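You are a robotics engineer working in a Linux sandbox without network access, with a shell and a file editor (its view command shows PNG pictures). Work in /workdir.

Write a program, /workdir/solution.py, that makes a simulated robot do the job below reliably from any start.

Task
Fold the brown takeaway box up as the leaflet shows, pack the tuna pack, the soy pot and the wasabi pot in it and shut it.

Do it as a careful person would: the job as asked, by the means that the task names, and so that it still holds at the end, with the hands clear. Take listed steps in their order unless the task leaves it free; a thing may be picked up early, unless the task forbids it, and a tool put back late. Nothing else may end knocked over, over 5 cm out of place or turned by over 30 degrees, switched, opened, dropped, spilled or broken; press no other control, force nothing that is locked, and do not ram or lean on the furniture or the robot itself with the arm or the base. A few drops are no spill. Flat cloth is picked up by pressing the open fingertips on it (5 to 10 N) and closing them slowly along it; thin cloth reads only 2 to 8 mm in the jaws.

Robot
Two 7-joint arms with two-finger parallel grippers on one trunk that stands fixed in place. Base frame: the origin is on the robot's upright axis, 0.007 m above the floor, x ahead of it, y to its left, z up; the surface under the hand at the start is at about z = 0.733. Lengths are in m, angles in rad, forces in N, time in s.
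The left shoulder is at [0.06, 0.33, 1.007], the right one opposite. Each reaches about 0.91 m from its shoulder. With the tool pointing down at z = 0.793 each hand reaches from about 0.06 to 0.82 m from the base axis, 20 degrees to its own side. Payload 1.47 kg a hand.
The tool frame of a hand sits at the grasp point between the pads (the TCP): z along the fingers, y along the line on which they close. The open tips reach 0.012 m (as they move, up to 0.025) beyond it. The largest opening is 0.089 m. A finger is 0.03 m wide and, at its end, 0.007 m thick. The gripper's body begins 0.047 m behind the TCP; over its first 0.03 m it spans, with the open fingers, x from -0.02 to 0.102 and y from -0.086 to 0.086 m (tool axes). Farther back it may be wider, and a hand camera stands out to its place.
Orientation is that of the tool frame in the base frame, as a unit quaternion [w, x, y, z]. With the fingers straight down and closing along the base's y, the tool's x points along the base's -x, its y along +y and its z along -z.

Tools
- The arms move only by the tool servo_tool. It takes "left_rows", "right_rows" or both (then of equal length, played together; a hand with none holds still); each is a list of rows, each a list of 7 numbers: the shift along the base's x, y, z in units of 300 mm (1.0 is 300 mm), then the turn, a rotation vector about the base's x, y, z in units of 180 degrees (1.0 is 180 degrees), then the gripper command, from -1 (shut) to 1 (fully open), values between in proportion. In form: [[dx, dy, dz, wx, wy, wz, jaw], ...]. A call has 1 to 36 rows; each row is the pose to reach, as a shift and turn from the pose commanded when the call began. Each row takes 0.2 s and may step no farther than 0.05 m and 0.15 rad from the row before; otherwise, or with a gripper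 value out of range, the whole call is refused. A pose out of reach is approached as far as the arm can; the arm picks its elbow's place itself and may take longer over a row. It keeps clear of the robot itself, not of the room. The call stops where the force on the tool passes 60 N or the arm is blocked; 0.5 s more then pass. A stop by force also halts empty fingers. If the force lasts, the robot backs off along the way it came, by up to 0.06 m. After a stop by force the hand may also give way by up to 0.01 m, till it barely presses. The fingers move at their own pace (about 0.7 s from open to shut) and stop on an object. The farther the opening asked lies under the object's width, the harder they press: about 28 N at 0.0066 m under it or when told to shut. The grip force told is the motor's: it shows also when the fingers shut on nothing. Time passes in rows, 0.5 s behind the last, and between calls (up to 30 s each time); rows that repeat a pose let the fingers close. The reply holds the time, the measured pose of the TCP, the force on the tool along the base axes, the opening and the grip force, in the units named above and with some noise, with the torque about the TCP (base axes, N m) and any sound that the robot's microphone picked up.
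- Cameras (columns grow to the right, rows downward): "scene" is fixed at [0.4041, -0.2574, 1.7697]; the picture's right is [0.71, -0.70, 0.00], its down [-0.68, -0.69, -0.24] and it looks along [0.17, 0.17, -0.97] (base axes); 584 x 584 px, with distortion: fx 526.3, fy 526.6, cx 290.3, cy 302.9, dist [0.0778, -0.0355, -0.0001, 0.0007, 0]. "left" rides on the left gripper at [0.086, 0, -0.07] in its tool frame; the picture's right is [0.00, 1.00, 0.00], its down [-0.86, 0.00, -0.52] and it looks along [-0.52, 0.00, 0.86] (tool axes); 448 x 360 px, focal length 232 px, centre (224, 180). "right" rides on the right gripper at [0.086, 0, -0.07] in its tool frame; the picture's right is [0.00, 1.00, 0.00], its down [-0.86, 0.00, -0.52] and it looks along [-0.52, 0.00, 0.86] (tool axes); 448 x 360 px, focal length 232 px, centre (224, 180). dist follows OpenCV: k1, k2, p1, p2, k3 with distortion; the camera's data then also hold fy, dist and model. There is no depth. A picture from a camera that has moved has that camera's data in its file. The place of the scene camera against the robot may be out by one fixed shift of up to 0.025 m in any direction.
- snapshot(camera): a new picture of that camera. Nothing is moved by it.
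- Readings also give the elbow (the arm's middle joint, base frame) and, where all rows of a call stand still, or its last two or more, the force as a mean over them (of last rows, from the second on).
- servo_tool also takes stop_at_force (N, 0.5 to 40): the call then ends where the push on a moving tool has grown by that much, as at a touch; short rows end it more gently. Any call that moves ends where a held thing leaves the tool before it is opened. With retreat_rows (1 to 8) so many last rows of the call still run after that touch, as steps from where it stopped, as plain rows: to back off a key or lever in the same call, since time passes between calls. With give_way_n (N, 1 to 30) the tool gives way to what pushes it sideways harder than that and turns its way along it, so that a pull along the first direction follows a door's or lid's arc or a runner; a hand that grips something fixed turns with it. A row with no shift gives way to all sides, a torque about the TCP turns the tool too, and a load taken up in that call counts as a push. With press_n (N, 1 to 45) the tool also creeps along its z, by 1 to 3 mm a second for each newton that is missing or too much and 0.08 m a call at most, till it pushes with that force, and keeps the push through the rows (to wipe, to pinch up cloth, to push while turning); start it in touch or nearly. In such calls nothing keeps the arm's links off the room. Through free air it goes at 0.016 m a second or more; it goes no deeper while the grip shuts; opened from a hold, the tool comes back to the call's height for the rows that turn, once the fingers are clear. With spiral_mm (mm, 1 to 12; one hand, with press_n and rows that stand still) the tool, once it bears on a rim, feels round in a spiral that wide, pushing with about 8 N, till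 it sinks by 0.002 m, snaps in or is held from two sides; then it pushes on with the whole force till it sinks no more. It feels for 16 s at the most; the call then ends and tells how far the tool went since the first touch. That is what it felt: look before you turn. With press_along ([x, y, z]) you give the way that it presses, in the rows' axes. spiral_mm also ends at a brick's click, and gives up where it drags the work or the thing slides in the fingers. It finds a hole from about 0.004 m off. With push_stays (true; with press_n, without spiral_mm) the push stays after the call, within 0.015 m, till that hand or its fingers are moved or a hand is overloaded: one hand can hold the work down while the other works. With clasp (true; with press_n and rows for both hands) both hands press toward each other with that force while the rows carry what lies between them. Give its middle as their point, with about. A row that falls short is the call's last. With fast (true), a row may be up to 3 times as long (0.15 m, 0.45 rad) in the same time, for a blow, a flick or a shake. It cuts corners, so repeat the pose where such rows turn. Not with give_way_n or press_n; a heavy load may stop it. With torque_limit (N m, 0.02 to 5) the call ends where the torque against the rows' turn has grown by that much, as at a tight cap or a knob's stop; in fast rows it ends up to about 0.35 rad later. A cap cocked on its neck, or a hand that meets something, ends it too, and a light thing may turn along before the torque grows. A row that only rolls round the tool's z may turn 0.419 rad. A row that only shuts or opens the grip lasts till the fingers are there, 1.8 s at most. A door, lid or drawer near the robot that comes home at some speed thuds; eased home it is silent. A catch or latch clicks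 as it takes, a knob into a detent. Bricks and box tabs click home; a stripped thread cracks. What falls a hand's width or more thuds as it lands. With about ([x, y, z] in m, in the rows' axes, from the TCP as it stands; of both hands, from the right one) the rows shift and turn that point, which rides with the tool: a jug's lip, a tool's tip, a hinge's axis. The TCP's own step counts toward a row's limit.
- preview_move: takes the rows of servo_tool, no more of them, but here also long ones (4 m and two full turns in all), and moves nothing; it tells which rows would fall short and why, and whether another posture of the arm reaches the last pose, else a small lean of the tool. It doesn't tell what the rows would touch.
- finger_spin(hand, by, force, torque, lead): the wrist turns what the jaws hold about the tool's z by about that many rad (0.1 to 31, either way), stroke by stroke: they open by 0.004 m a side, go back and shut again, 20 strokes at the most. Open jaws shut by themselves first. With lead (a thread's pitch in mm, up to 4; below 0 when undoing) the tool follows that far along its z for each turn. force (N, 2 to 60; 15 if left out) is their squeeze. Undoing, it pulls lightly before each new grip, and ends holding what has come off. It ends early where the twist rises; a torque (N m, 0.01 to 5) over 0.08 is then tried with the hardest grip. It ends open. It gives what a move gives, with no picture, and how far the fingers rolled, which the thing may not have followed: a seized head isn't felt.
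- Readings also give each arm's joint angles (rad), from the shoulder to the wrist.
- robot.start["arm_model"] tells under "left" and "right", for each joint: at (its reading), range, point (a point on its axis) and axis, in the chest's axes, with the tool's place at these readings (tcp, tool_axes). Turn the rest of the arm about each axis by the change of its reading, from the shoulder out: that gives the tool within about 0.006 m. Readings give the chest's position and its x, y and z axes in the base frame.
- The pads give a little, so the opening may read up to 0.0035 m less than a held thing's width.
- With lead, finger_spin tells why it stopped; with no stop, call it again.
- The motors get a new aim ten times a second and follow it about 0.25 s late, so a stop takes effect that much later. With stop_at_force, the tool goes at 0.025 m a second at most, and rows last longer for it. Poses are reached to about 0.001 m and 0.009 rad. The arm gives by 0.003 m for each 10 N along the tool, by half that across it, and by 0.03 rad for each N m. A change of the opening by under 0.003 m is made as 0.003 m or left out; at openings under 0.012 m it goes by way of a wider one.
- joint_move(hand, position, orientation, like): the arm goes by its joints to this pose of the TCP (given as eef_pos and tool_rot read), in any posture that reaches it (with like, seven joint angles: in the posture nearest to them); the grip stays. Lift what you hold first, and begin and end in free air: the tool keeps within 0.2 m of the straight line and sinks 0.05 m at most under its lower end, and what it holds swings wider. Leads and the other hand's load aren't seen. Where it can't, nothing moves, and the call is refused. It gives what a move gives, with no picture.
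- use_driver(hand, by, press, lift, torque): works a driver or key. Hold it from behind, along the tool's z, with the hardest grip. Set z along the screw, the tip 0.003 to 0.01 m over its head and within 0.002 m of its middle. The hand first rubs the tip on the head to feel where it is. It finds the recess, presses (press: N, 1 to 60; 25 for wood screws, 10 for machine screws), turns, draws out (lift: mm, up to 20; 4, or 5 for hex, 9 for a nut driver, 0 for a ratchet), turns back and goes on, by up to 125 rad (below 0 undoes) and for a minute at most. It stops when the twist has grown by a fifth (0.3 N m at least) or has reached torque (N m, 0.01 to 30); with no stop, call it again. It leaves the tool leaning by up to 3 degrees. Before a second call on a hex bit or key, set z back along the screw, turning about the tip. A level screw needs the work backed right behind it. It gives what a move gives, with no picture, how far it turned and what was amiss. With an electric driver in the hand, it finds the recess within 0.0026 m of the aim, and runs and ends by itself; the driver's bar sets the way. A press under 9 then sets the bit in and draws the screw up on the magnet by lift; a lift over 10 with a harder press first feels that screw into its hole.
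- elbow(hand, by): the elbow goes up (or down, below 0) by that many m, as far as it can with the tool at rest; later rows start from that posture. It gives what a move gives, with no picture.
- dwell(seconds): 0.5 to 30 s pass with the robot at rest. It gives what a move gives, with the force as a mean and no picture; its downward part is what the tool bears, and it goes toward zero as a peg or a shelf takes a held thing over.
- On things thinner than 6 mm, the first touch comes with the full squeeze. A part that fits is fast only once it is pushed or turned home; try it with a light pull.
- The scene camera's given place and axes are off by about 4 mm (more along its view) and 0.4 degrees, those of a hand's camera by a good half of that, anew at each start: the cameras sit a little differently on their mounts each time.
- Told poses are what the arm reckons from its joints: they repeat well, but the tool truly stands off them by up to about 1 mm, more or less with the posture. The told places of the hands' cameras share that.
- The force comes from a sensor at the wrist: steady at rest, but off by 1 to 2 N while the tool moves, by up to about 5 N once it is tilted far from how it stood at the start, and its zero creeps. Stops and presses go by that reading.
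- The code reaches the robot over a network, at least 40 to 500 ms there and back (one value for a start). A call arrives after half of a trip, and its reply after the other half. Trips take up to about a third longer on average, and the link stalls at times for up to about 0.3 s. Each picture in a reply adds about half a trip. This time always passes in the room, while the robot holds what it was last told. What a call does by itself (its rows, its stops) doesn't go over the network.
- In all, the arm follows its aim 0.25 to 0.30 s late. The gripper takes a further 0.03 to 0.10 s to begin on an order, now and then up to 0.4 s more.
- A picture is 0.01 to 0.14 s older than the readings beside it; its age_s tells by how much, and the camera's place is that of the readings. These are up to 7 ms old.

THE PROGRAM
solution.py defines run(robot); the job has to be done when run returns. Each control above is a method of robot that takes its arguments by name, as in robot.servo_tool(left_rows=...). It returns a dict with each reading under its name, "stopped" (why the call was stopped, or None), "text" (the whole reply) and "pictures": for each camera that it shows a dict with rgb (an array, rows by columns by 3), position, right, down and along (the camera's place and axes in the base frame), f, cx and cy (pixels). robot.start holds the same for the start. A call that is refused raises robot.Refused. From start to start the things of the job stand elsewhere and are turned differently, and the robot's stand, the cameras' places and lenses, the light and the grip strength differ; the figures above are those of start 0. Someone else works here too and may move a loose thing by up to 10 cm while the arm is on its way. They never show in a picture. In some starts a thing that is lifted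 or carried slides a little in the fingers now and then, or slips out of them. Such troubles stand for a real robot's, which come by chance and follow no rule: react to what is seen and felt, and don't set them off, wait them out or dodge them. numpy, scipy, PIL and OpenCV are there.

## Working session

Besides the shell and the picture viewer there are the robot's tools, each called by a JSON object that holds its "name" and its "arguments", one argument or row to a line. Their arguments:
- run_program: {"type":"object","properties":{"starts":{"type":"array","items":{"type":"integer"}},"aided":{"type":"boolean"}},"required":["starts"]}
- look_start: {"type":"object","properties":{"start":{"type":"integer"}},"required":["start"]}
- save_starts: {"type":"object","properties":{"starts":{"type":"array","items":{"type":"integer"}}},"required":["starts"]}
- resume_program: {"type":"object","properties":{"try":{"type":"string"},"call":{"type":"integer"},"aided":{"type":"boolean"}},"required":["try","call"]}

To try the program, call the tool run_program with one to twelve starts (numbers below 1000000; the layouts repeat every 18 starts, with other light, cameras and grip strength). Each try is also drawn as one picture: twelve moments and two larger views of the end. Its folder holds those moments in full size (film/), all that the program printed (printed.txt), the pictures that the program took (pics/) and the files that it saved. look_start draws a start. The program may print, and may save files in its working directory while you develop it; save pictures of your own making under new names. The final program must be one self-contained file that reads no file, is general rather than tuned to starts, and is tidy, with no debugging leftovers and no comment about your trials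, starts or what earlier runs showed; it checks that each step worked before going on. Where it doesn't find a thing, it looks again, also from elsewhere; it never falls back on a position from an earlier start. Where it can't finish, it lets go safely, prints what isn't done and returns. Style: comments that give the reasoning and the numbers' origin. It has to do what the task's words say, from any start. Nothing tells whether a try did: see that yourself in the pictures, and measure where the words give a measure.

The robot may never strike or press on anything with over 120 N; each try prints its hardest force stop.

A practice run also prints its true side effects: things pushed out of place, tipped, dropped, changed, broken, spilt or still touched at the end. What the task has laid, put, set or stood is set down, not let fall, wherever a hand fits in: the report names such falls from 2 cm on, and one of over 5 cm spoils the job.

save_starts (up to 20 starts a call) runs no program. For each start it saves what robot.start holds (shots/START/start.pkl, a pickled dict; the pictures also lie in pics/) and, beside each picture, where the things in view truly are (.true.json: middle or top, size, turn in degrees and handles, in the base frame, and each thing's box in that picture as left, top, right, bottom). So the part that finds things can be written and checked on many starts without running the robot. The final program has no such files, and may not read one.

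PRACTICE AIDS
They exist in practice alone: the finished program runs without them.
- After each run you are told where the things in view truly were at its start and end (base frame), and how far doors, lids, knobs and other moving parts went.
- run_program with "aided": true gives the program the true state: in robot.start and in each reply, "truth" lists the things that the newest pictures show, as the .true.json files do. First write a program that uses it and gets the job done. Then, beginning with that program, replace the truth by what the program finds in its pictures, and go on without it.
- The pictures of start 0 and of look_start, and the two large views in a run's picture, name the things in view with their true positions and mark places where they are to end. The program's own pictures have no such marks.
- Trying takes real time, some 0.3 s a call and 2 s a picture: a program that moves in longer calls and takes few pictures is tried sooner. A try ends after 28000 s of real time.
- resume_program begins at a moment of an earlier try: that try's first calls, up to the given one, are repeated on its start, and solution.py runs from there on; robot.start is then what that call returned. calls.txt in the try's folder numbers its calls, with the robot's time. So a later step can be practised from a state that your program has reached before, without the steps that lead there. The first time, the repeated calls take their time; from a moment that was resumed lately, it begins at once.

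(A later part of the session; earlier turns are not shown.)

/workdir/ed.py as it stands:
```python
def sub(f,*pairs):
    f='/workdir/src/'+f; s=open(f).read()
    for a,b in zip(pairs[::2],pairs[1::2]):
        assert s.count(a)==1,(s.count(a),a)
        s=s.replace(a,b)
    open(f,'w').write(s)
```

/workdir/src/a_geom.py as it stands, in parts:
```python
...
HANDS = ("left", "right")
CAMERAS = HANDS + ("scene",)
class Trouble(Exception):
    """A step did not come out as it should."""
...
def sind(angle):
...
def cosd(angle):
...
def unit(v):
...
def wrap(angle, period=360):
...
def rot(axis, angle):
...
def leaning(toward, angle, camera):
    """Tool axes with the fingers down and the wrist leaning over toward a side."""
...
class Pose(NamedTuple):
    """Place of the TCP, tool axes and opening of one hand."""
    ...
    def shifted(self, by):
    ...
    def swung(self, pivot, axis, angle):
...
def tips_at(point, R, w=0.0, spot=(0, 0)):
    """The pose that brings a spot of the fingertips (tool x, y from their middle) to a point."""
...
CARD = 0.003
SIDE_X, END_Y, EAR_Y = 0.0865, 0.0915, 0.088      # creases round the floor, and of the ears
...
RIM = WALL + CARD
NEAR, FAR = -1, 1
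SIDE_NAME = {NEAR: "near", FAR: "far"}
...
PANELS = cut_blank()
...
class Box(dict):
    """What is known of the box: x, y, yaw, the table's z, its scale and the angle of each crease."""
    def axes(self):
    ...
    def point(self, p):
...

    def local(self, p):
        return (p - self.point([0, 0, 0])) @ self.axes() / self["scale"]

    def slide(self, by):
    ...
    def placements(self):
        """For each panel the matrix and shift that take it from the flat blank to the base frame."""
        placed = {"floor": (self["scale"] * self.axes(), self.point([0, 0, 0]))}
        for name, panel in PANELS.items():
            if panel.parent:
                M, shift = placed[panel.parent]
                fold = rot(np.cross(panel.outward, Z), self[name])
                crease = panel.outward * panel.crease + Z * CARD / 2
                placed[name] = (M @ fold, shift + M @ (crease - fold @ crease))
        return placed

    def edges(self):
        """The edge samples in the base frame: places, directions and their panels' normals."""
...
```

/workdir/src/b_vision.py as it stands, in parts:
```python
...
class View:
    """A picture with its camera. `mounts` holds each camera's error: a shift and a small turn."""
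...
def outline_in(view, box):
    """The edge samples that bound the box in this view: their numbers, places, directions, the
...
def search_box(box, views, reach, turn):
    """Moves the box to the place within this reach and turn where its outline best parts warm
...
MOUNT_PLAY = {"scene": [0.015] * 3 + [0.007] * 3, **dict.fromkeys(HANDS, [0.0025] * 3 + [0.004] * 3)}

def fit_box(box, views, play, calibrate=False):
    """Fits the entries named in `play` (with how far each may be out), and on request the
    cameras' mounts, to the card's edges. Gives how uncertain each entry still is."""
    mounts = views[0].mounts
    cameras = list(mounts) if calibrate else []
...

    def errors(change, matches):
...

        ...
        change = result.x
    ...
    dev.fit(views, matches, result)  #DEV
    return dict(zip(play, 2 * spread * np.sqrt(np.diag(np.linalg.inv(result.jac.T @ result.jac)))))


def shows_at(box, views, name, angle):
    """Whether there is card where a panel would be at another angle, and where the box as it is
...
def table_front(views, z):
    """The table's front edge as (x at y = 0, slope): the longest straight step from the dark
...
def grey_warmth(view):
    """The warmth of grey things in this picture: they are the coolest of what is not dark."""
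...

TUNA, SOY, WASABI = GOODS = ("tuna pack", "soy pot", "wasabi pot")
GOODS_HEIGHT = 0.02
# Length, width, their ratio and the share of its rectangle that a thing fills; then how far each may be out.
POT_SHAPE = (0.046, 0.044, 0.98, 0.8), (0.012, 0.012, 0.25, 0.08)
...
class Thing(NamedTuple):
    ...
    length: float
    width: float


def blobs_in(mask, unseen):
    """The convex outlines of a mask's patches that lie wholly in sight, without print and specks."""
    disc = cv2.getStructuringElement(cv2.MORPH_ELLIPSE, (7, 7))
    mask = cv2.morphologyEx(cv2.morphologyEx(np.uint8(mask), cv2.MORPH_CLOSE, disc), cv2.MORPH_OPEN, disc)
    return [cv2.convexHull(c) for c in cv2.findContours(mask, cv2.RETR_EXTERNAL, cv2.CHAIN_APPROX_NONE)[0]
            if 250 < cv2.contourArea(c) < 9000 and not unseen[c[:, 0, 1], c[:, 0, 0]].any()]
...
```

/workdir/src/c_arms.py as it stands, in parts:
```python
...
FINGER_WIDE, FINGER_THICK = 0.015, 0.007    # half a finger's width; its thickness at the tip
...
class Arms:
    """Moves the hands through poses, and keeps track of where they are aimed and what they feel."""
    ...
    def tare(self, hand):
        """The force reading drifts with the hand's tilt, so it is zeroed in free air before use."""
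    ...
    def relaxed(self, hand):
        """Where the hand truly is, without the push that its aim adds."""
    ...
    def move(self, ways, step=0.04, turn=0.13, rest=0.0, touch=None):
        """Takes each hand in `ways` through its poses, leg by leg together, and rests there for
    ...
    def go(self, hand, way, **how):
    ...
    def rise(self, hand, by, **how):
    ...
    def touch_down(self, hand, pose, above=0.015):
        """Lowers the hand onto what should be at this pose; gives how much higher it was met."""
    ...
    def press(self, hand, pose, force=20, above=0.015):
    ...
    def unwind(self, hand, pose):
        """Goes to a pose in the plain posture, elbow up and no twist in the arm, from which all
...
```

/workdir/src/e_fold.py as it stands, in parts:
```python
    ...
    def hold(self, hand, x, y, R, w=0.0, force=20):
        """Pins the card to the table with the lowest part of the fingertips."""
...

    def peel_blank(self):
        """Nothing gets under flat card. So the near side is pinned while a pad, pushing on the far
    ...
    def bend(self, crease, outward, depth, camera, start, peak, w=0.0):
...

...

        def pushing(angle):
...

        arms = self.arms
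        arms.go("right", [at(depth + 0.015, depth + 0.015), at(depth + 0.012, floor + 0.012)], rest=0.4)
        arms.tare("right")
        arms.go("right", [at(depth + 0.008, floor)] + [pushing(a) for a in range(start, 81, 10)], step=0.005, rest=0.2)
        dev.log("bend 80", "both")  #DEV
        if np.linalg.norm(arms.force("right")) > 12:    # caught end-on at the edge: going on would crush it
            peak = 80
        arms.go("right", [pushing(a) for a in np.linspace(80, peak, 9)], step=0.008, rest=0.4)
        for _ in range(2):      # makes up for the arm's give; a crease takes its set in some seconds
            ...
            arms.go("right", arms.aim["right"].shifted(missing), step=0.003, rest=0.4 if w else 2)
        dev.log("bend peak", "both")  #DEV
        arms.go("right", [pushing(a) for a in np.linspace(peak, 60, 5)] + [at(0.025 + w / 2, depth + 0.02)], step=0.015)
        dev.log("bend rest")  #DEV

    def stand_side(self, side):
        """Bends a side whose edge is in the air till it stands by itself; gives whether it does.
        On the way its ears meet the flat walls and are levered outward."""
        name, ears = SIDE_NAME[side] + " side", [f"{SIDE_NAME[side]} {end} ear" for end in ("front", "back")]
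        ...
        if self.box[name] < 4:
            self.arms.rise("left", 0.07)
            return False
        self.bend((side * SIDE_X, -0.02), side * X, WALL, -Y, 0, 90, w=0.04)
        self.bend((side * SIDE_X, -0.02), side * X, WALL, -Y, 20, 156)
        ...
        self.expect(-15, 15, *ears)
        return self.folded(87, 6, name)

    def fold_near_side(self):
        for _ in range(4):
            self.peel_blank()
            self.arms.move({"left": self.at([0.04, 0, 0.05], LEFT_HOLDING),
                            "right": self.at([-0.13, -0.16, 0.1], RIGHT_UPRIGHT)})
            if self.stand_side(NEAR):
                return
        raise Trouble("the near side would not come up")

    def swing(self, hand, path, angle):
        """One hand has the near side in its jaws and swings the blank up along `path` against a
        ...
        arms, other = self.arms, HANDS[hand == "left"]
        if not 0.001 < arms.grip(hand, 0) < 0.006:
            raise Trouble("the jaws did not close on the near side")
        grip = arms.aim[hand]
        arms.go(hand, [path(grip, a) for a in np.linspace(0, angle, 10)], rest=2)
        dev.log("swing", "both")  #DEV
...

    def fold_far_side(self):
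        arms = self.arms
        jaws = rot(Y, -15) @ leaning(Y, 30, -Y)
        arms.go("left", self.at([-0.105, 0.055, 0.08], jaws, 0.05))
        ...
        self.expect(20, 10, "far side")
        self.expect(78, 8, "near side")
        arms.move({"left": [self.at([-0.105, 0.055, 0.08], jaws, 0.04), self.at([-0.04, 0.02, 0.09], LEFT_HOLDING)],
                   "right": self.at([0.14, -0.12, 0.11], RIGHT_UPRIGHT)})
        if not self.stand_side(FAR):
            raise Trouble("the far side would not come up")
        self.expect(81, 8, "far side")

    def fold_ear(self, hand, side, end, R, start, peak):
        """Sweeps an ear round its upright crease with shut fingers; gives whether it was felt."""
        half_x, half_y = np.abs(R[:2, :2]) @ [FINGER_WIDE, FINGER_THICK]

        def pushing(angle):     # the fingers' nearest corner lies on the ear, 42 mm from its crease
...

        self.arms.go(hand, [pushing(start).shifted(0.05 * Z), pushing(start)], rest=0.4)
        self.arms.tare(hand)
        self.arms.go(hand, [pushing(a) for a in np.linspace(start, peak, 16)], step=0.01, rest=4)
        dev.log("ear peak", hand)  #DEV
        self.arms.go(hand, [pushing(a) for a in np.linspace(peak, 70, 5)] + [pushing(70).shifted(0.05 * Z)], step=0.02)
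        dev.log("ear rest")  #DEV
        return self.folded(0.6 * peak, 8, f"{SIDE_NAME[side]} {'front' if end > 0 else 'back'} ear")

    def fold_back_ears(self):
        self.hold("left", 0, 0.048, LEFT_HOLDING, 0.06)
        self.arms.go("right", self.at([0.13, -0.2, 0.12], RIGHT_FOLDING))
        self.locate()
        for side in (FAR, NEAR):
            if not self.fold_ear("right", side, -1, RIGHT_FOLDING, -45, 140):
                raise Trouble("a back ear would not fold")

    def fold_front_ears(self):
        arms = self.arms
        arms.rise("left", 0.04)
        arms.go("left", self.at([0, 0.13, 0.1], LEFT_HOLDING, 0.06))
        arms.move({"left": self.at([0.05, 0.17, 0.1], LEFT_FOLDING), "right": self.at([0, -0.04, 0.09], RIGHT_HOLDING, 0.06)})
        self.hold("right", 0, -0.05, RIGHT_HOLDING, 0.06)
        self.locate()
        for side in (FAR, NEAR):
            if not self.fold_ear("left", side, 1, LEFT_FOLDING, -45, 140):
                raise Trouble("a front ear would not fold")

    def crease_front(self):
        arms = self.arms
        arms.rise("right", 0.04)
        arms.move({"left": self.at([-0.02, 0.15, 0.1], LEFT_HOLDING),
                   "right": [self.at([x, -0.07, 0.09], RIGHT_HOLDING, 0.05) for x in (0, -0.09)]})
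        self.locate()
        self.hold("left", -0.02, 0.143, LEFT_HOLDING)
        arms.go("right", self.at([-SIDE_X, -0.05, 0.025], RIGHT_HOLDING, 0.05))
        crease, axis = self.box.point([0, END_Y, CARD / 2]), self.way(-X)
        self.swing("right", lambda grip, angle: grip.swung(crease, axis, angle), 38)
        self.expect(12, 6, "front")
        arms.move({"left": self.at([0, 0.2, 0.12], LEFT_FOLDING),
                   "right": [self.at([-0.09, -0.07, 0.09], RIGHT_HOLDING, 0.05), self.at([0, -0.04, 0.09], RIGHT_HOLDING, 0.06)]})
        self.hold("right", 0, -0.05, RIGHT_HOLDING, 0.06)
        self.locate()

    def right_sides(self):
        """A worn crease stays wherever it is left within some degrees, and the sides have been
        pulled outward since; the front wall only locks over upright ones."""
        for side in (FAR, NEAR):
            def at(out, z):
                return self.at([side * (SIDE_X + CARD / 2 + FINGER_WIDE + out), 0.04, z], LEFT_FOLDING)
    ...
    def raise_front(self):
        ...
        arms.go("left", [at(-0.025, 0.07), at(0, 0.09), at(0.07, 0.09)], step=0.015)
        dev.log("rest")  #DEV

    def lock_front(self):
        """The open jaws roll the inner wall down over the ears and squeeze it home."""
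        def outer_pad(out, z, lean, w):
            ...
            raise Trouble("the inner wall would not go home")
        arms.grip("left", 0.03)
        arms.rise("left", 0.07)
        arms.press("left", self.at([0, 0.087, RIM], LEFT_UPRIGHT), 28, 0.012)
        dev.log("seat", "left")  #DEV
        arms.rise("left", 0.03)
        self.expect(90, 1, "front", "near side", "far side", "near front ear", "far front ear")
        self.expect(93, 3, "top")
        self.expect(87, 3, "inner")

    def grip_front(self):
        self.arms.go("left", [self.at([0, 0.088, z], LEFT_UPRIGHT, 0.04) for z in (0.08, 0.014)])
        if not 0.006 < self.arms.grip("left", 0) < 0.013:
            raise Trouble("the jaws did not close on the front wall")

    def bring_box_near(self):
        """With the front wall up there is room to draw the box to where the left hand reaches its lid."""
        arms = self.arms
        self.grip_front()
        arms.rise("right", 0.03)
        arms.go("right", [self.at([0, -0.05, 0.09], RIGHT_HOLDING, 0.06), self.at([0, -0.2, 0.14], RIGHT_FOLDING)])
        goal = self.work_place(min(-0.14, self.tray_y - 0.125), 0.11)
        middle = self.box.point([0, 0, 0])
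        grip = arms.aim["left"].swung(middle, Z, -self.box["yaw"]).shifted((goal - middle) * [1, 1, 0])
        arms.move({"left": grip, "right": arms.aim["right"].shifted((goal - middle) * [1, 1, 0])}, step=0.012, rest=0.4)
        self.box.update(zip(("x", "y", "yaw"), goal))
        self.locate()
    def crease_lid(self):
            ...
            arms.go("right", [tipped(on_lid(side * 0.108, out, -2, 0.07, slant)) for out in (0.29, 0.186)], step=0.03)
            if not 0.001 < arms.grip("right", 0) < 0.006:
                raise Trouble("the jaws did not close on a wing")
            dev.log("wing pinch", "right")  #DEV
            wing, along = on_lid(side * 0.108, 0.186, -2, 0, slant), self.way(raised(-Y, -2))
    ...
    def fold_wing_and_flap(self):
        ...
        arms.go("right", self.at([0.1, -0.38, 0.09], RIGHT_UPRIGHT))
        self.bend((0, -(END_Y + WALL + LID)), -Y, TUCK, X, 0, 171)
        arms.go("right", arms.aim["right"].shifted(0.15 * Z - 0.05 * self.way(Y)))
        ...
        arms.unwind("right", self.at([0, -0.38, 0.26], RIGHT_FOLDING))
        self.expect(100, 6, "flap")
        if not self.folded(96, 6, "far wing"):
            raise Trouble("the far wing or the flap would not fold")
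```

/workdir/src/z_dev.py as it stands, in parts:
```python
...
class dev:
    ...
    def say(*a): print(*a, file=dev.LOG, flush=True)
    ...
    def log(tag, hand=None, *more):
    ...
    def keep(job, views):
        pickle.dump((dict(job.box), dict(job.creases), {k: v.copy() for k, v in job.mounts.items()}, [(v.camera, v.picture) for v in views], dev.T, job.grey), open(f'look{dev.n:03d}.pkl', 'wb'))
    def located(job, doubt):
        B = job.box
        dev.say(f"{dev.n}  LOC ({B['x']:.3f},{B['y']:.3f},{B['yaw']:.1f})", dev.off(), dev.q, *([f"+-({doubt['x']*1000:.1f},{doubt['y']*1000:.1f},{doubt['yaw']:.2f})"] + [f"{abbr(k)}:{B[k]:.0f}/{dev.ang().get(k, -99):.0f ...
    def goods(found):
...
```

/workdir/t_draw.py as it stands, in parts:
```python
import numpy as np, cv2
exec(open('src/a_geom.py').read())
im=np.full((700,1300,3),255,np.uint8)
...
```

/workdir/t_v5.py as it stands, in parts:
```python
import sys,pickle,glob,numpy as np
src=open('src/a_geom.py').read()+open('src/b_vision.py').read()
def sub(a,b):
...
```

```bash
cd /workdir && cat > src/d_job.py <<'E'

# --------------------------------------------------------------------------------------- job

TABLE_GUESS = 0.74          # the table's height as told, till it has been seen and touched
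CAMERA_ON_HAND = np.array([0.086, 0, -0.07])
TIP_GIVE = 0.0007           # how far the fingertips give before a touch is felt
TRAY_FLOOR = 0.004
SURVEY_EYES = {"left": np.array([0.58, 0.17, 0]), "right": np.array([0.56, -0.3, 0])}

# How the hands stand at the box. The left one works from the front and the right one from the
# lid's end, leaning apart so that both fit over it.
LEFT_HOLDING = leaning(Y, 45, -Y)
LEFT_FOLDING = leaning(Y, 22, X)
LEFT_UPRIGHT = leaning(Y, 0, X)
RIGHT_HOLDING = leaning(-Y, 20, -Y)
RIGHT_FOLDING = leaning(-Y, 10, -Y)
RIGHT_UPRIGHT = leaning(-Y, 0, -Y)

# Where the goods go: a finger's room between them, and clear of where the wings and the flap come down.
SPOTS = {TUNA: (-0.034, -0.003), SOY: (0.036, -0.035), WASABI: (0.036, 0.029)}


def looking_down(eye, heading):
    """The pose that puts a hand's camera at a point, on the given side of the hand; the lean
    takes up most of the camera's slant."""
    camera = rot(Z, heading) @ X
    R = leaning(-camera, 20, camera)
    return Pose(eye - R @ CAMERA_ON_HAND, R, 0.0)


class Job:
    def __init__(self, robot):
        self.robot, self.arms = robot, Arms(robot)
        self.mounts = {camera: np.zeros(6) for camera in MOUNT_PLAY}
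        self.box = Box(dict.fromkeys(PANELS, 0.0), x=0.55, y=-0.1, z=TABLE_GUESS, yaw=0.0, scale=1.0)
        self.creases = {}       # crease: the angle it should rest at, and how far that may be out
        self.cameras = HANDS    # the scene camera is too far out to measure with till it is calibrated
        self.grey = None        # the table's colour in the left hand's camera
        self.front = None       # the table's front edge
        self.tray_y = None      # how far the tray reaches toward the box
        self.goods = {}         # where each of the goods was last seen

    def at(self, point, R, w=0.0, spot=(0, 0)):
        """A pose of the fingertips, given in the box's axes."""
        return tips_at(self.box.point(point), self.box.axes() @ R, w, spot)

    def way(self, direction):
        return self.box.axes() @ direction

    def over(self, place, height):
        return np.array([*place[:2], self.box["z"] + height])

    # ---------------------------------------------------------------------------- looking

    def look(self, cameras):
        return [View(camera, self.robot.snapshot(camera=camera)["pictures"][camera], self.mounts)
                for camera in cameras]

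    def overlook(self, height=0.3, left_heading=-45, right_heading=0):
        self.arms.move({"left": looking_down(self.box.point([0, 0.13, height]), left_heading),
                        "right": looking_down(self.box.point([0, -0.26, height]), right_heading)}, rest=0.6)

    def expect(self, angle, play, *creases):
        self.creases.update(dict.fromkeys(creases, (angle, play)))

    def locate(self, strict=True):
        """Finds the box anew, also after someone has moved it. If `strict`, that ends the step,
        for the hands then stand at the wrong places."""
        views, was = self.look(self.cameras), Box(self.box)
        self.box.update({name: angle for name, (angle, _) in self.creases.items()})
        dev.keep(self, views)  #DEV
        play = {"x": 0.02, "y": 0.02, "yaw": 5, **{name: p for name, (_, p) in self.creases.items()}}
        search_box(self.box, views, 0.12, 30)
        search_box(self.box, views, 0.04, 10)
        fitting = fit_box(self.box, views, play)
        dev.located(self, fitting)  #DEV
        if fitting < WELL_SEEN:
            self.box.update(was)
            raise Trouble("the box cannot be made out")
        if strict and self.box.apart(was):
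            raise Trouble("the box is not where it was")
        return views

    def folded(self, angle, play, name):
        """Looks whether a panel that was to come to this angle has truly left its place."""
        before = self.box[name]
        self.expect(angle, play, name)
        if shows_at(self.box, self.locate(), name, before):
            self.expect(before, 15, name)
            self.box[name] = before
            return False
        return True

    def survey(self):
        """Finds the blank, the goods and the table's edge, and from them the place to work at."""
        for shift in ([0, 0, 0], [-0.1, 0.08, 0], [0.06, -0.1, 0]):
            poses = {hand: looking_down(self.over(eye + shift, 0.43), 0) for hand, eye in SURVEY_EYES.items()}
            for hand in HANDS:
                self.arms.unwind(hand, poses[hand])
            self.arms.move(poses, rest=0.6)
            views, blank = self.look(CAMERAS), Box(self.box)
            search_box(blank, views[:2], 0.3, 180)
            fitting = fit_box(blank, views[:2], {"x": 0.02, "y": 0.02, "z": 0.02, "yaw": 5})
            if fitting >= WELL_SEEN:
                break
        else:
            raise Trouble("the flat box is not to be seen")
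        self.box.update(blank, yaw=wrap(blank["yaw"]))
        dev.located(self, fitting)  #DEV
        self.align_scene(views[2:])
        self.front = table_front(views, self.box["z"])
        _, places, _, out, _ = outline_in(views[0], self.box)
        self.grey = table_grey(views[0])
        self.note_goods(views[0], SURVEY_EYES["left"], 0.3)
        # The goods lie in a row on a tray that reaches about 0.085 m to either side of them and
        # 0.055 m beyond.
        ends = [(self.goods.get(name) or self.seek(name)).middle for name in (TUNA, WASABI)]
        row = unit(ends[1] - ends[0])
        self.tray_y = min(end[1] for end in ends) - 0.055 * abs(row[1]) - 0.085 * abs(row[0])
        dev.say("front", np.array(self.front), "tray", self.tray_y)  #DEV

    def align_scene(self, views):
        """Takes out the scene camera's fixed shift roughly, by where it shows the blank."""
        seen = Box(self.box)
        search_box(seen, views, 0.04, 0)
        self.mounts["scene"][:3] += views[0].axes @ (self.box.middle() - seen.middle())

    def calibrate(self):
        """Seen from two heights and two sides, the flat blank shows how the cameras truly sit."""
        views = []
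        for stand in ((0.3, -45, 0), (0.2, 10, 60), (0.2, -100, -90)):
            self.overlook(*stand)
            views += self.look(CAMERAS)
            self.check_unmoved(views[-3:])
        dev.keep(self, views)  #DEV
        self.align_scene(views[2::3])
        fit_box(self.box, views, {"x": 0.02, "y": 0.02, "z": 0.0005, "yaw": 5, "scale": 0.02}, calibrate=True)
        self.cameras = CAMERAS
        dev.located(self, 0)  #DEV
        dev.say(self.box["scale"], {k: np.round(v * 1000, 1) for k, v in self.mounts.items()})  #DEV

    def check_unmoved(self, views):
        seen = Box(self.box)
        search_box(seen, views, 0.12, 30)
        if seen.apart(self.box):
            self.box.update(seen)
            raise Trouble("the box is not where it was")

    # --------------------------------------------------------------------- the work place

    def work_place(self, y, behind_edge):
        """As near to 0.46 m ahead, where both arms are at ease, as the table's edge allows."""
        edge = self.front[0] + self.front[1] * y
        return np.array([np.clip(0.46, edge + behind_edge, edge + 0.22), y, 0.0])

    def place_blank(self):
        """Slides the blank square to the robot and clear of the tray, where both arms reach it.
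        A fingertip in each of two opposite notches cages it, however slippery it is."""
        arms, box = self.arms, self.box
        start = np.array([box[key] for key in ("x", "y", "yaw")])
        goal = self.work_place(min(-0.15, self.tray_y - 0.23), 0.135)
        # For each hand: the notch, a spot on the card beside it, the way out of it, the tool's axes.
        notches = {"left": ([-0.0855, 0.163, 0], [-0.09, 0.115, CARD], [-0.01, 0.01, 0], leaning(-X, 0, -Y)),
                   "right": ([0.115, -0.163, 0], [0.11, -0.115, CARD], [0.014, -0.008, 0], leaning(-X, 14, -Y))}
        spots = {"left": (0, -FINGER_THICK), "right": (0, FINGER_THICK)}
        cards = {hand: self.at(card, R, 0, spots[hand]) for hand, (_, card, _, R) in notches.items()}
        arms.move({hand: card.shifted(0.05 * Z) for hand, card in cards.items()}, rest=0.4)
        self.check_unmoved(self.look(CAMERAS))
        heights = {hand: arms.touch_down(hand, card, 0.02) for hand, card in cards.items()}
        dev.log("touch", "both", np.array(list(heights.values())) * 1000)  #DEV
        ways = {}
        for hand, (notch, _, out, R) in notches.items():
            # The tips are rounded, and ride up on the card unless they bear on the table.
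            seated = self.at(notch, R, 0, spots[hand]).shifted((heights[hand] - 0.0015) * Z)
            beside = seated.shifted(self.way(out))
            ways[hand] = [cards[hand].shifted((heights[hand] + 0.01) * Z), beside.shifted(0.012 * Z),
                          beside, beside, seated]
        arms.move(ways, step=0.007, rest=0.4)
        dev.log("caged", "both")  #DEV
        box["z"] += heights["left"] + TIP_GIVE
        ways = {hand: [] for hand in HANDS}
        for t in np.linspace(0, 1, 9)[1:]:
            x, y, yaw = start + (goal - start) * t
            # The front corners are drawn back from the tray first, and then kept off it.
            over = y + 0.2 * cosd(yaw) + 0.1 * abs(sind(yaw)) - (self.tray_y - 0.02)
            y -= max(over, 0) * min(1, 3 * t)
            for hand in HANDS:
                turned = arms.aim[hand].swung(box.middle(), Z, yaw - start[2])
                ways[hand].append(turned.shifted([x - start[0], y - start[1], 0]))
        arms.move(ways, step=0.012, rest=0.4)
        dev.log("dragged", "both")  #DEV
        arms.move({hand: arms.relaxed(hand).shifted(0.01 * Z) for hand in HANDS}, step=0.008)
        box.update(zip(("x", "y", "yaw"), goal))
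        self.overlook()
        self.locate()

E
python3 - <<'E'
from ed import sub
sub('d_job.py','''        _, places, _, out, _ = outline_in(views[0], self.box)
''','')
sub('a_geom.py','''    def local(self, p):
        return (p - self.point([0, 0, 0])) @ self.axes() / self["scale"]
''','''    def middle(self):
        return self.point([0, 0, 0])

    def local(self, p):
        return (p - self.middle()) @ self.axes() / self["scale"]

    def apart(self, other):
        """Whether two places of the box differ by more than handling and a rough search explain."""
        return np.linalg.norm(self.middle() - other.middle()) > 0.016 or abs(self["yaw"] - other["yaw"]) > 5
''','''self["scale"] * self.axes(), self.point([0, 0, 0]))''','''self["scale"] * self.axes(), self.middle())''')
sub('b_vision.py','''to the card's edges. Gives how uncertain each entry still is."""''','''to the card's edges. Gives the share of the outline that then lies on one."""''',
'''    return dict(zip(play, 2 * spread * np.sqrt(np.diag(np.linalg.inv(result.jac.T @ result.jac)))))
''','''    dev.doubt = dict(zip(play, 2 * spread * np.sqrt(np.diag(np.linalg.inv(result.jac.T @ result.jac)))))  #DEV
    in_sight = sum(len(outline_in(view, box)[0]) for view in views)
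    return (np.abs(result.fun[:-len(change)]) < 1.5).sum() / max(in_sight, 100)
''','''

def fit_box(''','''WELL_SEEN = 0.3     # the arms may hide half of the outline; at a wrong place far less of it fits


def fit_box(''','''

TUNA, SOY, WASABI =''','''

def table_grey(view):
    grey = (view.light > np.median(view.light) - 0.3) & (np.abs(view.warmth - grey_warmth(view)) < 0.08)
    return np.median(view.rgb[grey], axis=0)


TUNA, SOY, WASABI =''','''    width: float
''','''    width: float

    def outline(self):
        """Points round it, taken as a block with round ends."""
        out = np.array([rot(Z, angle) @ self.along for angle in range(0, 360, 15)])
        spine = np.linspace(-1, 1, 7)[:, None] * self.along * max(self.length - self.width, 0) / 2
        return (self.middle + spine[:, None] + out * self.width / 2).reshape(-1, 3)
''')
sub('z_dev.py','''    def located(job, doubt):
        B = job.box
''','''    def located(job, q):
        B = job.box; doubt = dev.doubt; dev.q = f'q{q:.2f}'
''')
s=open('src/e_fold.py').read()
a=s.index('    def fold_near_side'); b=s.index('    def swing')
s=s[:a]+'''    def fold_near_side(self):
        if self.box["near side"] < 8:
            self.peel_blank()
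        self.arms.move({"left": self.at([0.04, 0, 0.05], LEFT_HOLDING),
                        "right": self.at([-0.13, -0.16, 0.1], RIGHT_UPRIGHT)})
        self.stand_side(NEAR)

'''+s[b:]
open('src/e_fold.py','w').write(s)
sub('e_fold.py','''till it stands by itself; gives whether it does.
        On the way its ears meet the flat walls and are levered outward."""''','''till it stands by itself. On the way its ears
        meet the flat walls and are levered outward."""''',
'''            self.arms.rise("left", 0.07)
            return False
''','''            raise Trouble(f"the {name} still lies flat")
''','''        return self.folded(87, 6, name)
''','''        if not self.folded(87, 6, name):
            raise Trouble(f"the {name} did not come up")
''',
'''        if np.linalg.norm(arms.force("right")) > 12:    # caught end-on at the edge: going on would crush it
            peak = 80
''','''        if np.linalg.norm(arms.force("right")) > 12:    # going on would crush the card
            raise Trouble("the fingers are caught on a panel's edge")
''','''        dev.log("bend peak", "both")  #DEV
''','''        dev.log("bend peak", "both")  #DEV
        if not w and np.linalg.norm(arms.force("right")) < 1.2:
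            raise Trouble("a panel slipped from the fingers")
''',
'''        if not 0.001 < arms.grip(hand, 0) < 0.006:
            raise Trouble("the jaws did not close on the near side")
        grip = arms.aim[hand]
''','''        grip = self.pinch(hand, "near side")
''','''    def peel_blank(self):''','''    def pinch(self, hand, name, thick=CARD):
        """Shuts the jaws on card, and gives the hand's pose."""
        if not 0.001 < self.arms.grip(hand, 0) - (thick - CARD) < 0.006:
            raise Trouble(f"the jaws did not close on the {name}")
        return self.arms.aim[hand]

    def peel_blank(self):''',
'''    def fold_far_side(self):
        arms = self.arms
''','''    def crease_far_side(self):
        arms = self.arms
''','''        self.expect(78, 8, "near side")
        arms.move({"left": [self.at([-0.105, 0.055, 0.08], jaws, 0.04), self.at([-0.04, 0.02, 0.09], LEFT_HOLDING)],
                   "right": self.at([0.14, -0.12, 0.11], RIGHT_UPRIGHT)})
        if not self.stand_side(FAR):
            raise Trouble("the far side would not come up")
''','''        self.expect(78, 8, "near side")
        arms.go("left", self.at([-0.105, 0.055, 0.08], jaws, 0.04))

    def fold_far_side(self):
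        if self.box["far side"] < 8:
            self.crease_far_side()
        self.arms.move({"left": self.at([-0.04, 0.02, 0.09], LEFT_HOLDING),
                        "right": self.at([0.14, -0.12, 0.11], RIGHT_UPRIGHT)})
        self.stand_side(FAR)
''','''with shut fingers; gives whether it was felt."""''','''with shut fingers."""''',
'''        self.arms.go(hand, [pushing(start).shifted(0.05 * Z), pushing(start)], rest=0.4)
        self.arms.tare(hand)
''','''        self.arms.go(hand, [pushing(start).shifted(0.05 * Z), pushing(start)], rest=0.2)
''','''        dev.log("ear peak", hand)  #DEV
''','''        dev.log("ear peak")  #DEV
''','''        return self.folded(0.6 * peak, 8, f"{SIDE_NAME[side]} {'front' if end > 0 else 'back'} ear")
''','''        name = f"{SIDE_NAME[side]} {'front' if end > 0 else 'back'} ear"
        if not self.folded(0.6 * peak, 8, name):
            raise Trouble(f"the {name} did not fold in")
''')
s=open('src/e_fold.py').read()
a=s.index('    def fold_back_ears'); b=s.index('    def right_sides')
s=s[:a]+'''    def fold_back_ears(self):
        arms = self.arms
        arms.go("left", self.at([0, 0.05, 0.1], LEFT_HOLDING, 0.06))
        self.hold("left", 0, 0.048, LEFT_HOLDING, 0.06)
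        arms.go("right", self.at([0.13, -0.2, 0.12], RIGHT_FOLDING))
        self.locate()
        for side in (FAR, NEAR):
            self.fold_ear("right", side, -1, RIGHT_FOLDING, -45, 140)
        arms.rise("left", 0.04)
        arms.go("left", self.at([0, 0.13, 0.1], LEFT_HOLDING, 0.06))

    def hold_floor(self):
        """The right hand pins the floor from the lid's end, unless it does so already."""
        arms = self.arms
        if arms.force("right")[2] < 10:
            arms.move({"left": self.at([0.02, 0.19, 0.12], LEFT_FOLDING),
                       "right": self.at([0, -0.04, 0.09], RIGHT_HOLDING, 0.06)})
            self.hold("right", 0, -0.05, RIGHT_HOLDING, 0.06)
            self.locate()

    def fold_front_ears(self):
        self.hold_floor()
        for side in (FAR, NEAR):
            self.fold_ear("left", side, 1, LEFT_FOLDING, -45, 140)
        self.arms.rise("right", 0.04)

    def crease_front(self):
        arms = self.arms
        arms.move({"left": self.at([-0.02, 0.15, 0.1], LEFT_HOLDING),
                   "right": [self.at([x, -0.07, 0.09], RIGHT_HOLDING, 0.05) for x in (0, -0.09)]})
        self.locate()
        self.hold("left", -0.02, 0.143, LEFT_HOLDING)
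        arms.go("right", self.at([-SIDE_X, -0.05, 0.025], RIGHT_HOLDING, 0.05))
        crease, axis = self.box.point([0, END_Y, CARD / 2]), self.way(-X)
        self.swing("right", lambda grip, angle: grip.swung(crease, axis, angle), 38)
        self.expect(12, 6, "front")
        arms.go("right", self.at([-0.09, -0.07, 0.09], RIGHT_HOLDING, 0.05))
        self.hold_floor()
        if self.box["front"] < 4:
            raise Trouble("the front wall still lies flat")

'''+s[b:]
open('src/e_fold.py','w').write(s)
sub('e_fold.py','''only locks over upright ones."""
''','''only locks over upright ones."""
        self.hold_floor()
''','''        arms = self.arms
        arms.go("left", [at(0.12, 0.1), at(0.12, 0.008)])''','''        arms = self.arms
        self.hold_floor()
        arms.go("left", [at(0.12, 0.1), at(0.12, 0.008)])''',
'''        dev.log("rest")  #DEV
''','''        dev.log("rest")  #DEV
        self.expect(50, 15, "front", "top")
        self.expect(20, 20, "inner")
''',
'''        arms = self.arms
        arms.go("left", [outer_pad(0.1''','''        arms = self.arms
        self.hold_floor()
        arms.go("left", [outer_pad(0.1''',
'''        arms.grip("left", 0.03)
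        arms.rise("left", 0.07)
        arms.press("left", self.at([0, 0.087, RIM], LEFT_UPRIGHT), 28, 0.012)
        dev.log("seat", "left")  #DEV
        arms.rise("left", 0.03)
''','''        arms.grip("left", 0.03)
        arms.rise("left", 0.07)
''','''        self.expect(87, 3, "inner")
''','''        self.expect(87, 3, "inner")

    def seat_tabs(self):
        """Pressing on the wall's top drives the two tabs into their slots, each with a click."""
        for force in (40, 50):
            self.arms.press("left", self.at([0, 0.087, RIM], LEFT_UPRIGHT), force, 0.012)
            dev.log("seat", "left")  #DEV
            self.arms.rise("left", 0.03)
            if self.arms.clicks >= 2:
                return
        raise Trouble("the tabs did not click into their slots")
''','''        if not 0.006 < self.arms.grip("left", 0) < 0.013:
            raise Trouble("the jaws did not close on the front wall")
''','''        return self.pinch("left", "front wall", 3 * CARD)
''','''        self.grip_front()
        arms.rise("right", 0.03)
''','''        grip = self.grip_front()
''','''        middle = self.box.point([0, 0, 0])
        grip = arms.aim["left"].swung(middle, Z, -self.box["yaw"]).shifted((goal - middle) * [1, 1, 0])
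        arms.move({"left": grip, "right": arms.aim["right"].shifted((goal - middle) * [1, 1, 0])}, step=0.012, rest=0.4)
''','''        shift = self.over(goal, 0) - self.box.middle()
        arms.move({"left": grip.swung(self.box.middle(), Z, -self.box["yaw"]).shifted(shift),
                   "right": arms.aim["right"].shifted(shift)}, step=0.012, rest=0.4)
''','''            if not 0.001 < arms.grip("right", 0) < 0.006:
                raise Trouble("the jaws did not close on a wing")
''','''            self.pinch("right", SIDE_NAME[side] + " wing")
''','''        if not 0.001 < arms.grip("right", 0) < 0.006:
            raise Trouble("the jaws did not close on the flap")
''','''        self.pinch("right", "flap")
''','TUCK, X, 0, 171)','TUCK, X, 0, 167)','self.expect(100, 6, "flap")','self.expect(99, 6, "flap")','"the far wing or the flap would not fold"','"the far wing did not fold"')
E
N=053_start5 ./L raise_front | head -24 | cut -c1-220;  N=053_start5 ./L crease_lid | head -24 | cut -c1-170
```

```text
runs/053_start5
== raise_front call 199 t 338
201 front 90 L e(-0,1,1) F(0.3,1.2,0.8) box(-0.1,-2.2,-0.0,0.4) ffe=88 fs=82 fro=84 inn=6 nfe=88 ns=83 top=7
202 over L e(-0,-0,1) F(-0.1,1.9,3.7) box(-0.1,-2.2,-0.0,0.4) ffe=103 fro=92 inn=13 nfe=104 top=48
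203 flat L e(1,-4,9) F(-0.8,-0.7,11.3) box(-0.1,-2.2,-0.0,0.4) ffe=89 fs=90 fro=85 inn=9 nfe=89 ns=90 top=95
204 rest box(-0.1,-2.2,-0.0,0.4) ffe=84 fs=86 fro=49 inn=2 nfe=85 ns=87 top=53
== lock_front call 204 t 359
   ! 206 ['held l 25
207 roll L e(1,-1,1) F(0.8,-1.0,4.5) w29.2 box(-0.1,-1.2,-0.0,0.4) ffe=90 fs=90 fro=89 inn=56 nfe=90 ns=90 top=97
208 squeeze L e(1,-3,4) F(0.1,-2.7,8.4) w23.5 box(-0.1,-1.2,-0.0,0.4) inn=63
209 squeeze L e(1,-4,5) F(0.0,-3.4,8.5) w20.5 box(-0.1,-1.2,-0.0,0.4) inn=78 top=86 23.9
   ! 210 ['held r 1
211 free L e(1,-3,5) F(0.6,-0.6,6.4) w18.9 box(0.9,-2.2,-0.0,0.4) inn=84 top=82
   ! 212 ['fingers rolled: -0.105', 'strokes: 1']
   ! 213 ['heard: click, click']
213 squeeze 45 L e(0,-1,3) F(0.5,0.2,3.7) w9.2 box(-0.1,-3.2,-0.0,0.4) inn=100
220 seat L e(4,-4,18) F(0.0,-0.1,24.1) box(0.8,-4.2,-0.0,-0.6) inn=92 top=88
== bring_box_near call 221 t 391
229  LOC (0.473,-0.137,0.0) box(0.0,-2.8,-0.0,-0.0) l71/101 r149/173 s128/172
== crease_lid call 229 t 399
231 ear peak R e(0,-0,-0) F(-0.5,-0.4,-0.3) box(0.0,-2.8,-0.0,-0.0) fbe=162
232 ear rest box(0.0,-2.8,-0.0,-0.0) fbe=94
235  LOC (0.473,-0.137,0.0) box(-0.1,-2.6,-0.0,-0.0) l69/97 r96/128 s79/138
    shows far back ear 0 0
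runs/053_start5
== crease_lid call 229 t 399
231 ear peak R e(0,-0,-0) F(-0.5,-0.4,-0.3) box(0.0,-2.8,-0.0,-0.0) fbe=162
232 ear rest box(0.0,-2.8,-0.0,-0.0) fbe=94
235  LOC (0.473,-0.137,0.0) box(-0.1,-2.6,-0.0,-0.0) l69/97 r96/128 s79/138
    shows far back ear 0 0
237 ear peak R e(-0,-0,-0) F(0.6,-0.3,0.3) box(-1.1,-2.6,-0.0,-0.0) nbe=160
238 ear rest box(-0.1,-2.6,-0.0,-0.0) nbe=93
241  LOC (0.473,-0.138,-0.1) box(0.4,-1.7,-0.0,0.1) l66/98 r116/139 s146/193
    shows near back ear 0 0
246 wing pinch R e(-0,0,-0) F(0.4,0.3,-0.1) w2.7 box(-0.6,16.2,53.8,0.1,tilt 34) 
247 wing twist R e(-0,3,-1) F(0.1,3.9,-2.2) w3.2 box(-0.6,14.2,55.8,0.1,tilt 35) fw=59
252 wing pinch R e(0,0,-1) F(0.7,0.6,-0.4) w2.7 box(-0.6,16.2,53.8,0.1,tilt 35) fw=30 nw=0
253 wing twist R e(-0,2,-2) F(1.0,3.8,-2.9) w3.2 box(-0.6,14.2,55.8,0.1,tilt 35) nw=103
260 back up R e(-0,0,-0) F(-0.8,-1.1,-2.5) w3.2 box(-0.6,-1.7,4.0,0.1,tilt 2) bac=85 fla=-6 lid=8 nw=52
267 lid creased box(-0.6,-0.7,-0.0,0.1) fla=30 lid=-2
270  LOC (0.472,-0.136,-0.4) box(-0.3,-2.5,-0.0,0.4) l128/167 r66/124 s159/207 bac:31/26 fla:26/30
== fold_wing_and_flap call 270 t 499
276 lid held L e(2,-3,14) F(0.2,0.6,16.7) box(0.7,-5.5,25.9,0.4,tilt 16) bac=16 lid=0
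278 bend 80 L e(1,-4,14) F(0.3,-0.2,16.5) R e(1,0,0) F(3.8,-0.4,-2.2) box(0.7,-5.5,25.9,0.4,tilt 16) fw=88
281 bend peak L e(1,-4,14) F(0.4,-0.4,16.5) R e(1,0,3) F(1.1,0.3,3.8) box(0.7,-5.5,25.9,0.4,tilt 16) fw=161
282 bend rest box(0.7,-5.5,25.9,0.4,tilt 16) fw=94
285 bend 80 L e(1,-4,14) F(0.1,-0.3,16.5) R e(-0,-0,-0) F(-0.4,-2.5,-1.5) box(0.7,-5.5,25.9,0.4,tilt 16) fla=87
288 bend peak L e(1,-4,14) F(0.3,-0.6,16.4) R e(0,3,2) F(-0.1,0.8,3.1) box(0.7,-5.5,25.9,0.4,tilt 16) fla=162
```

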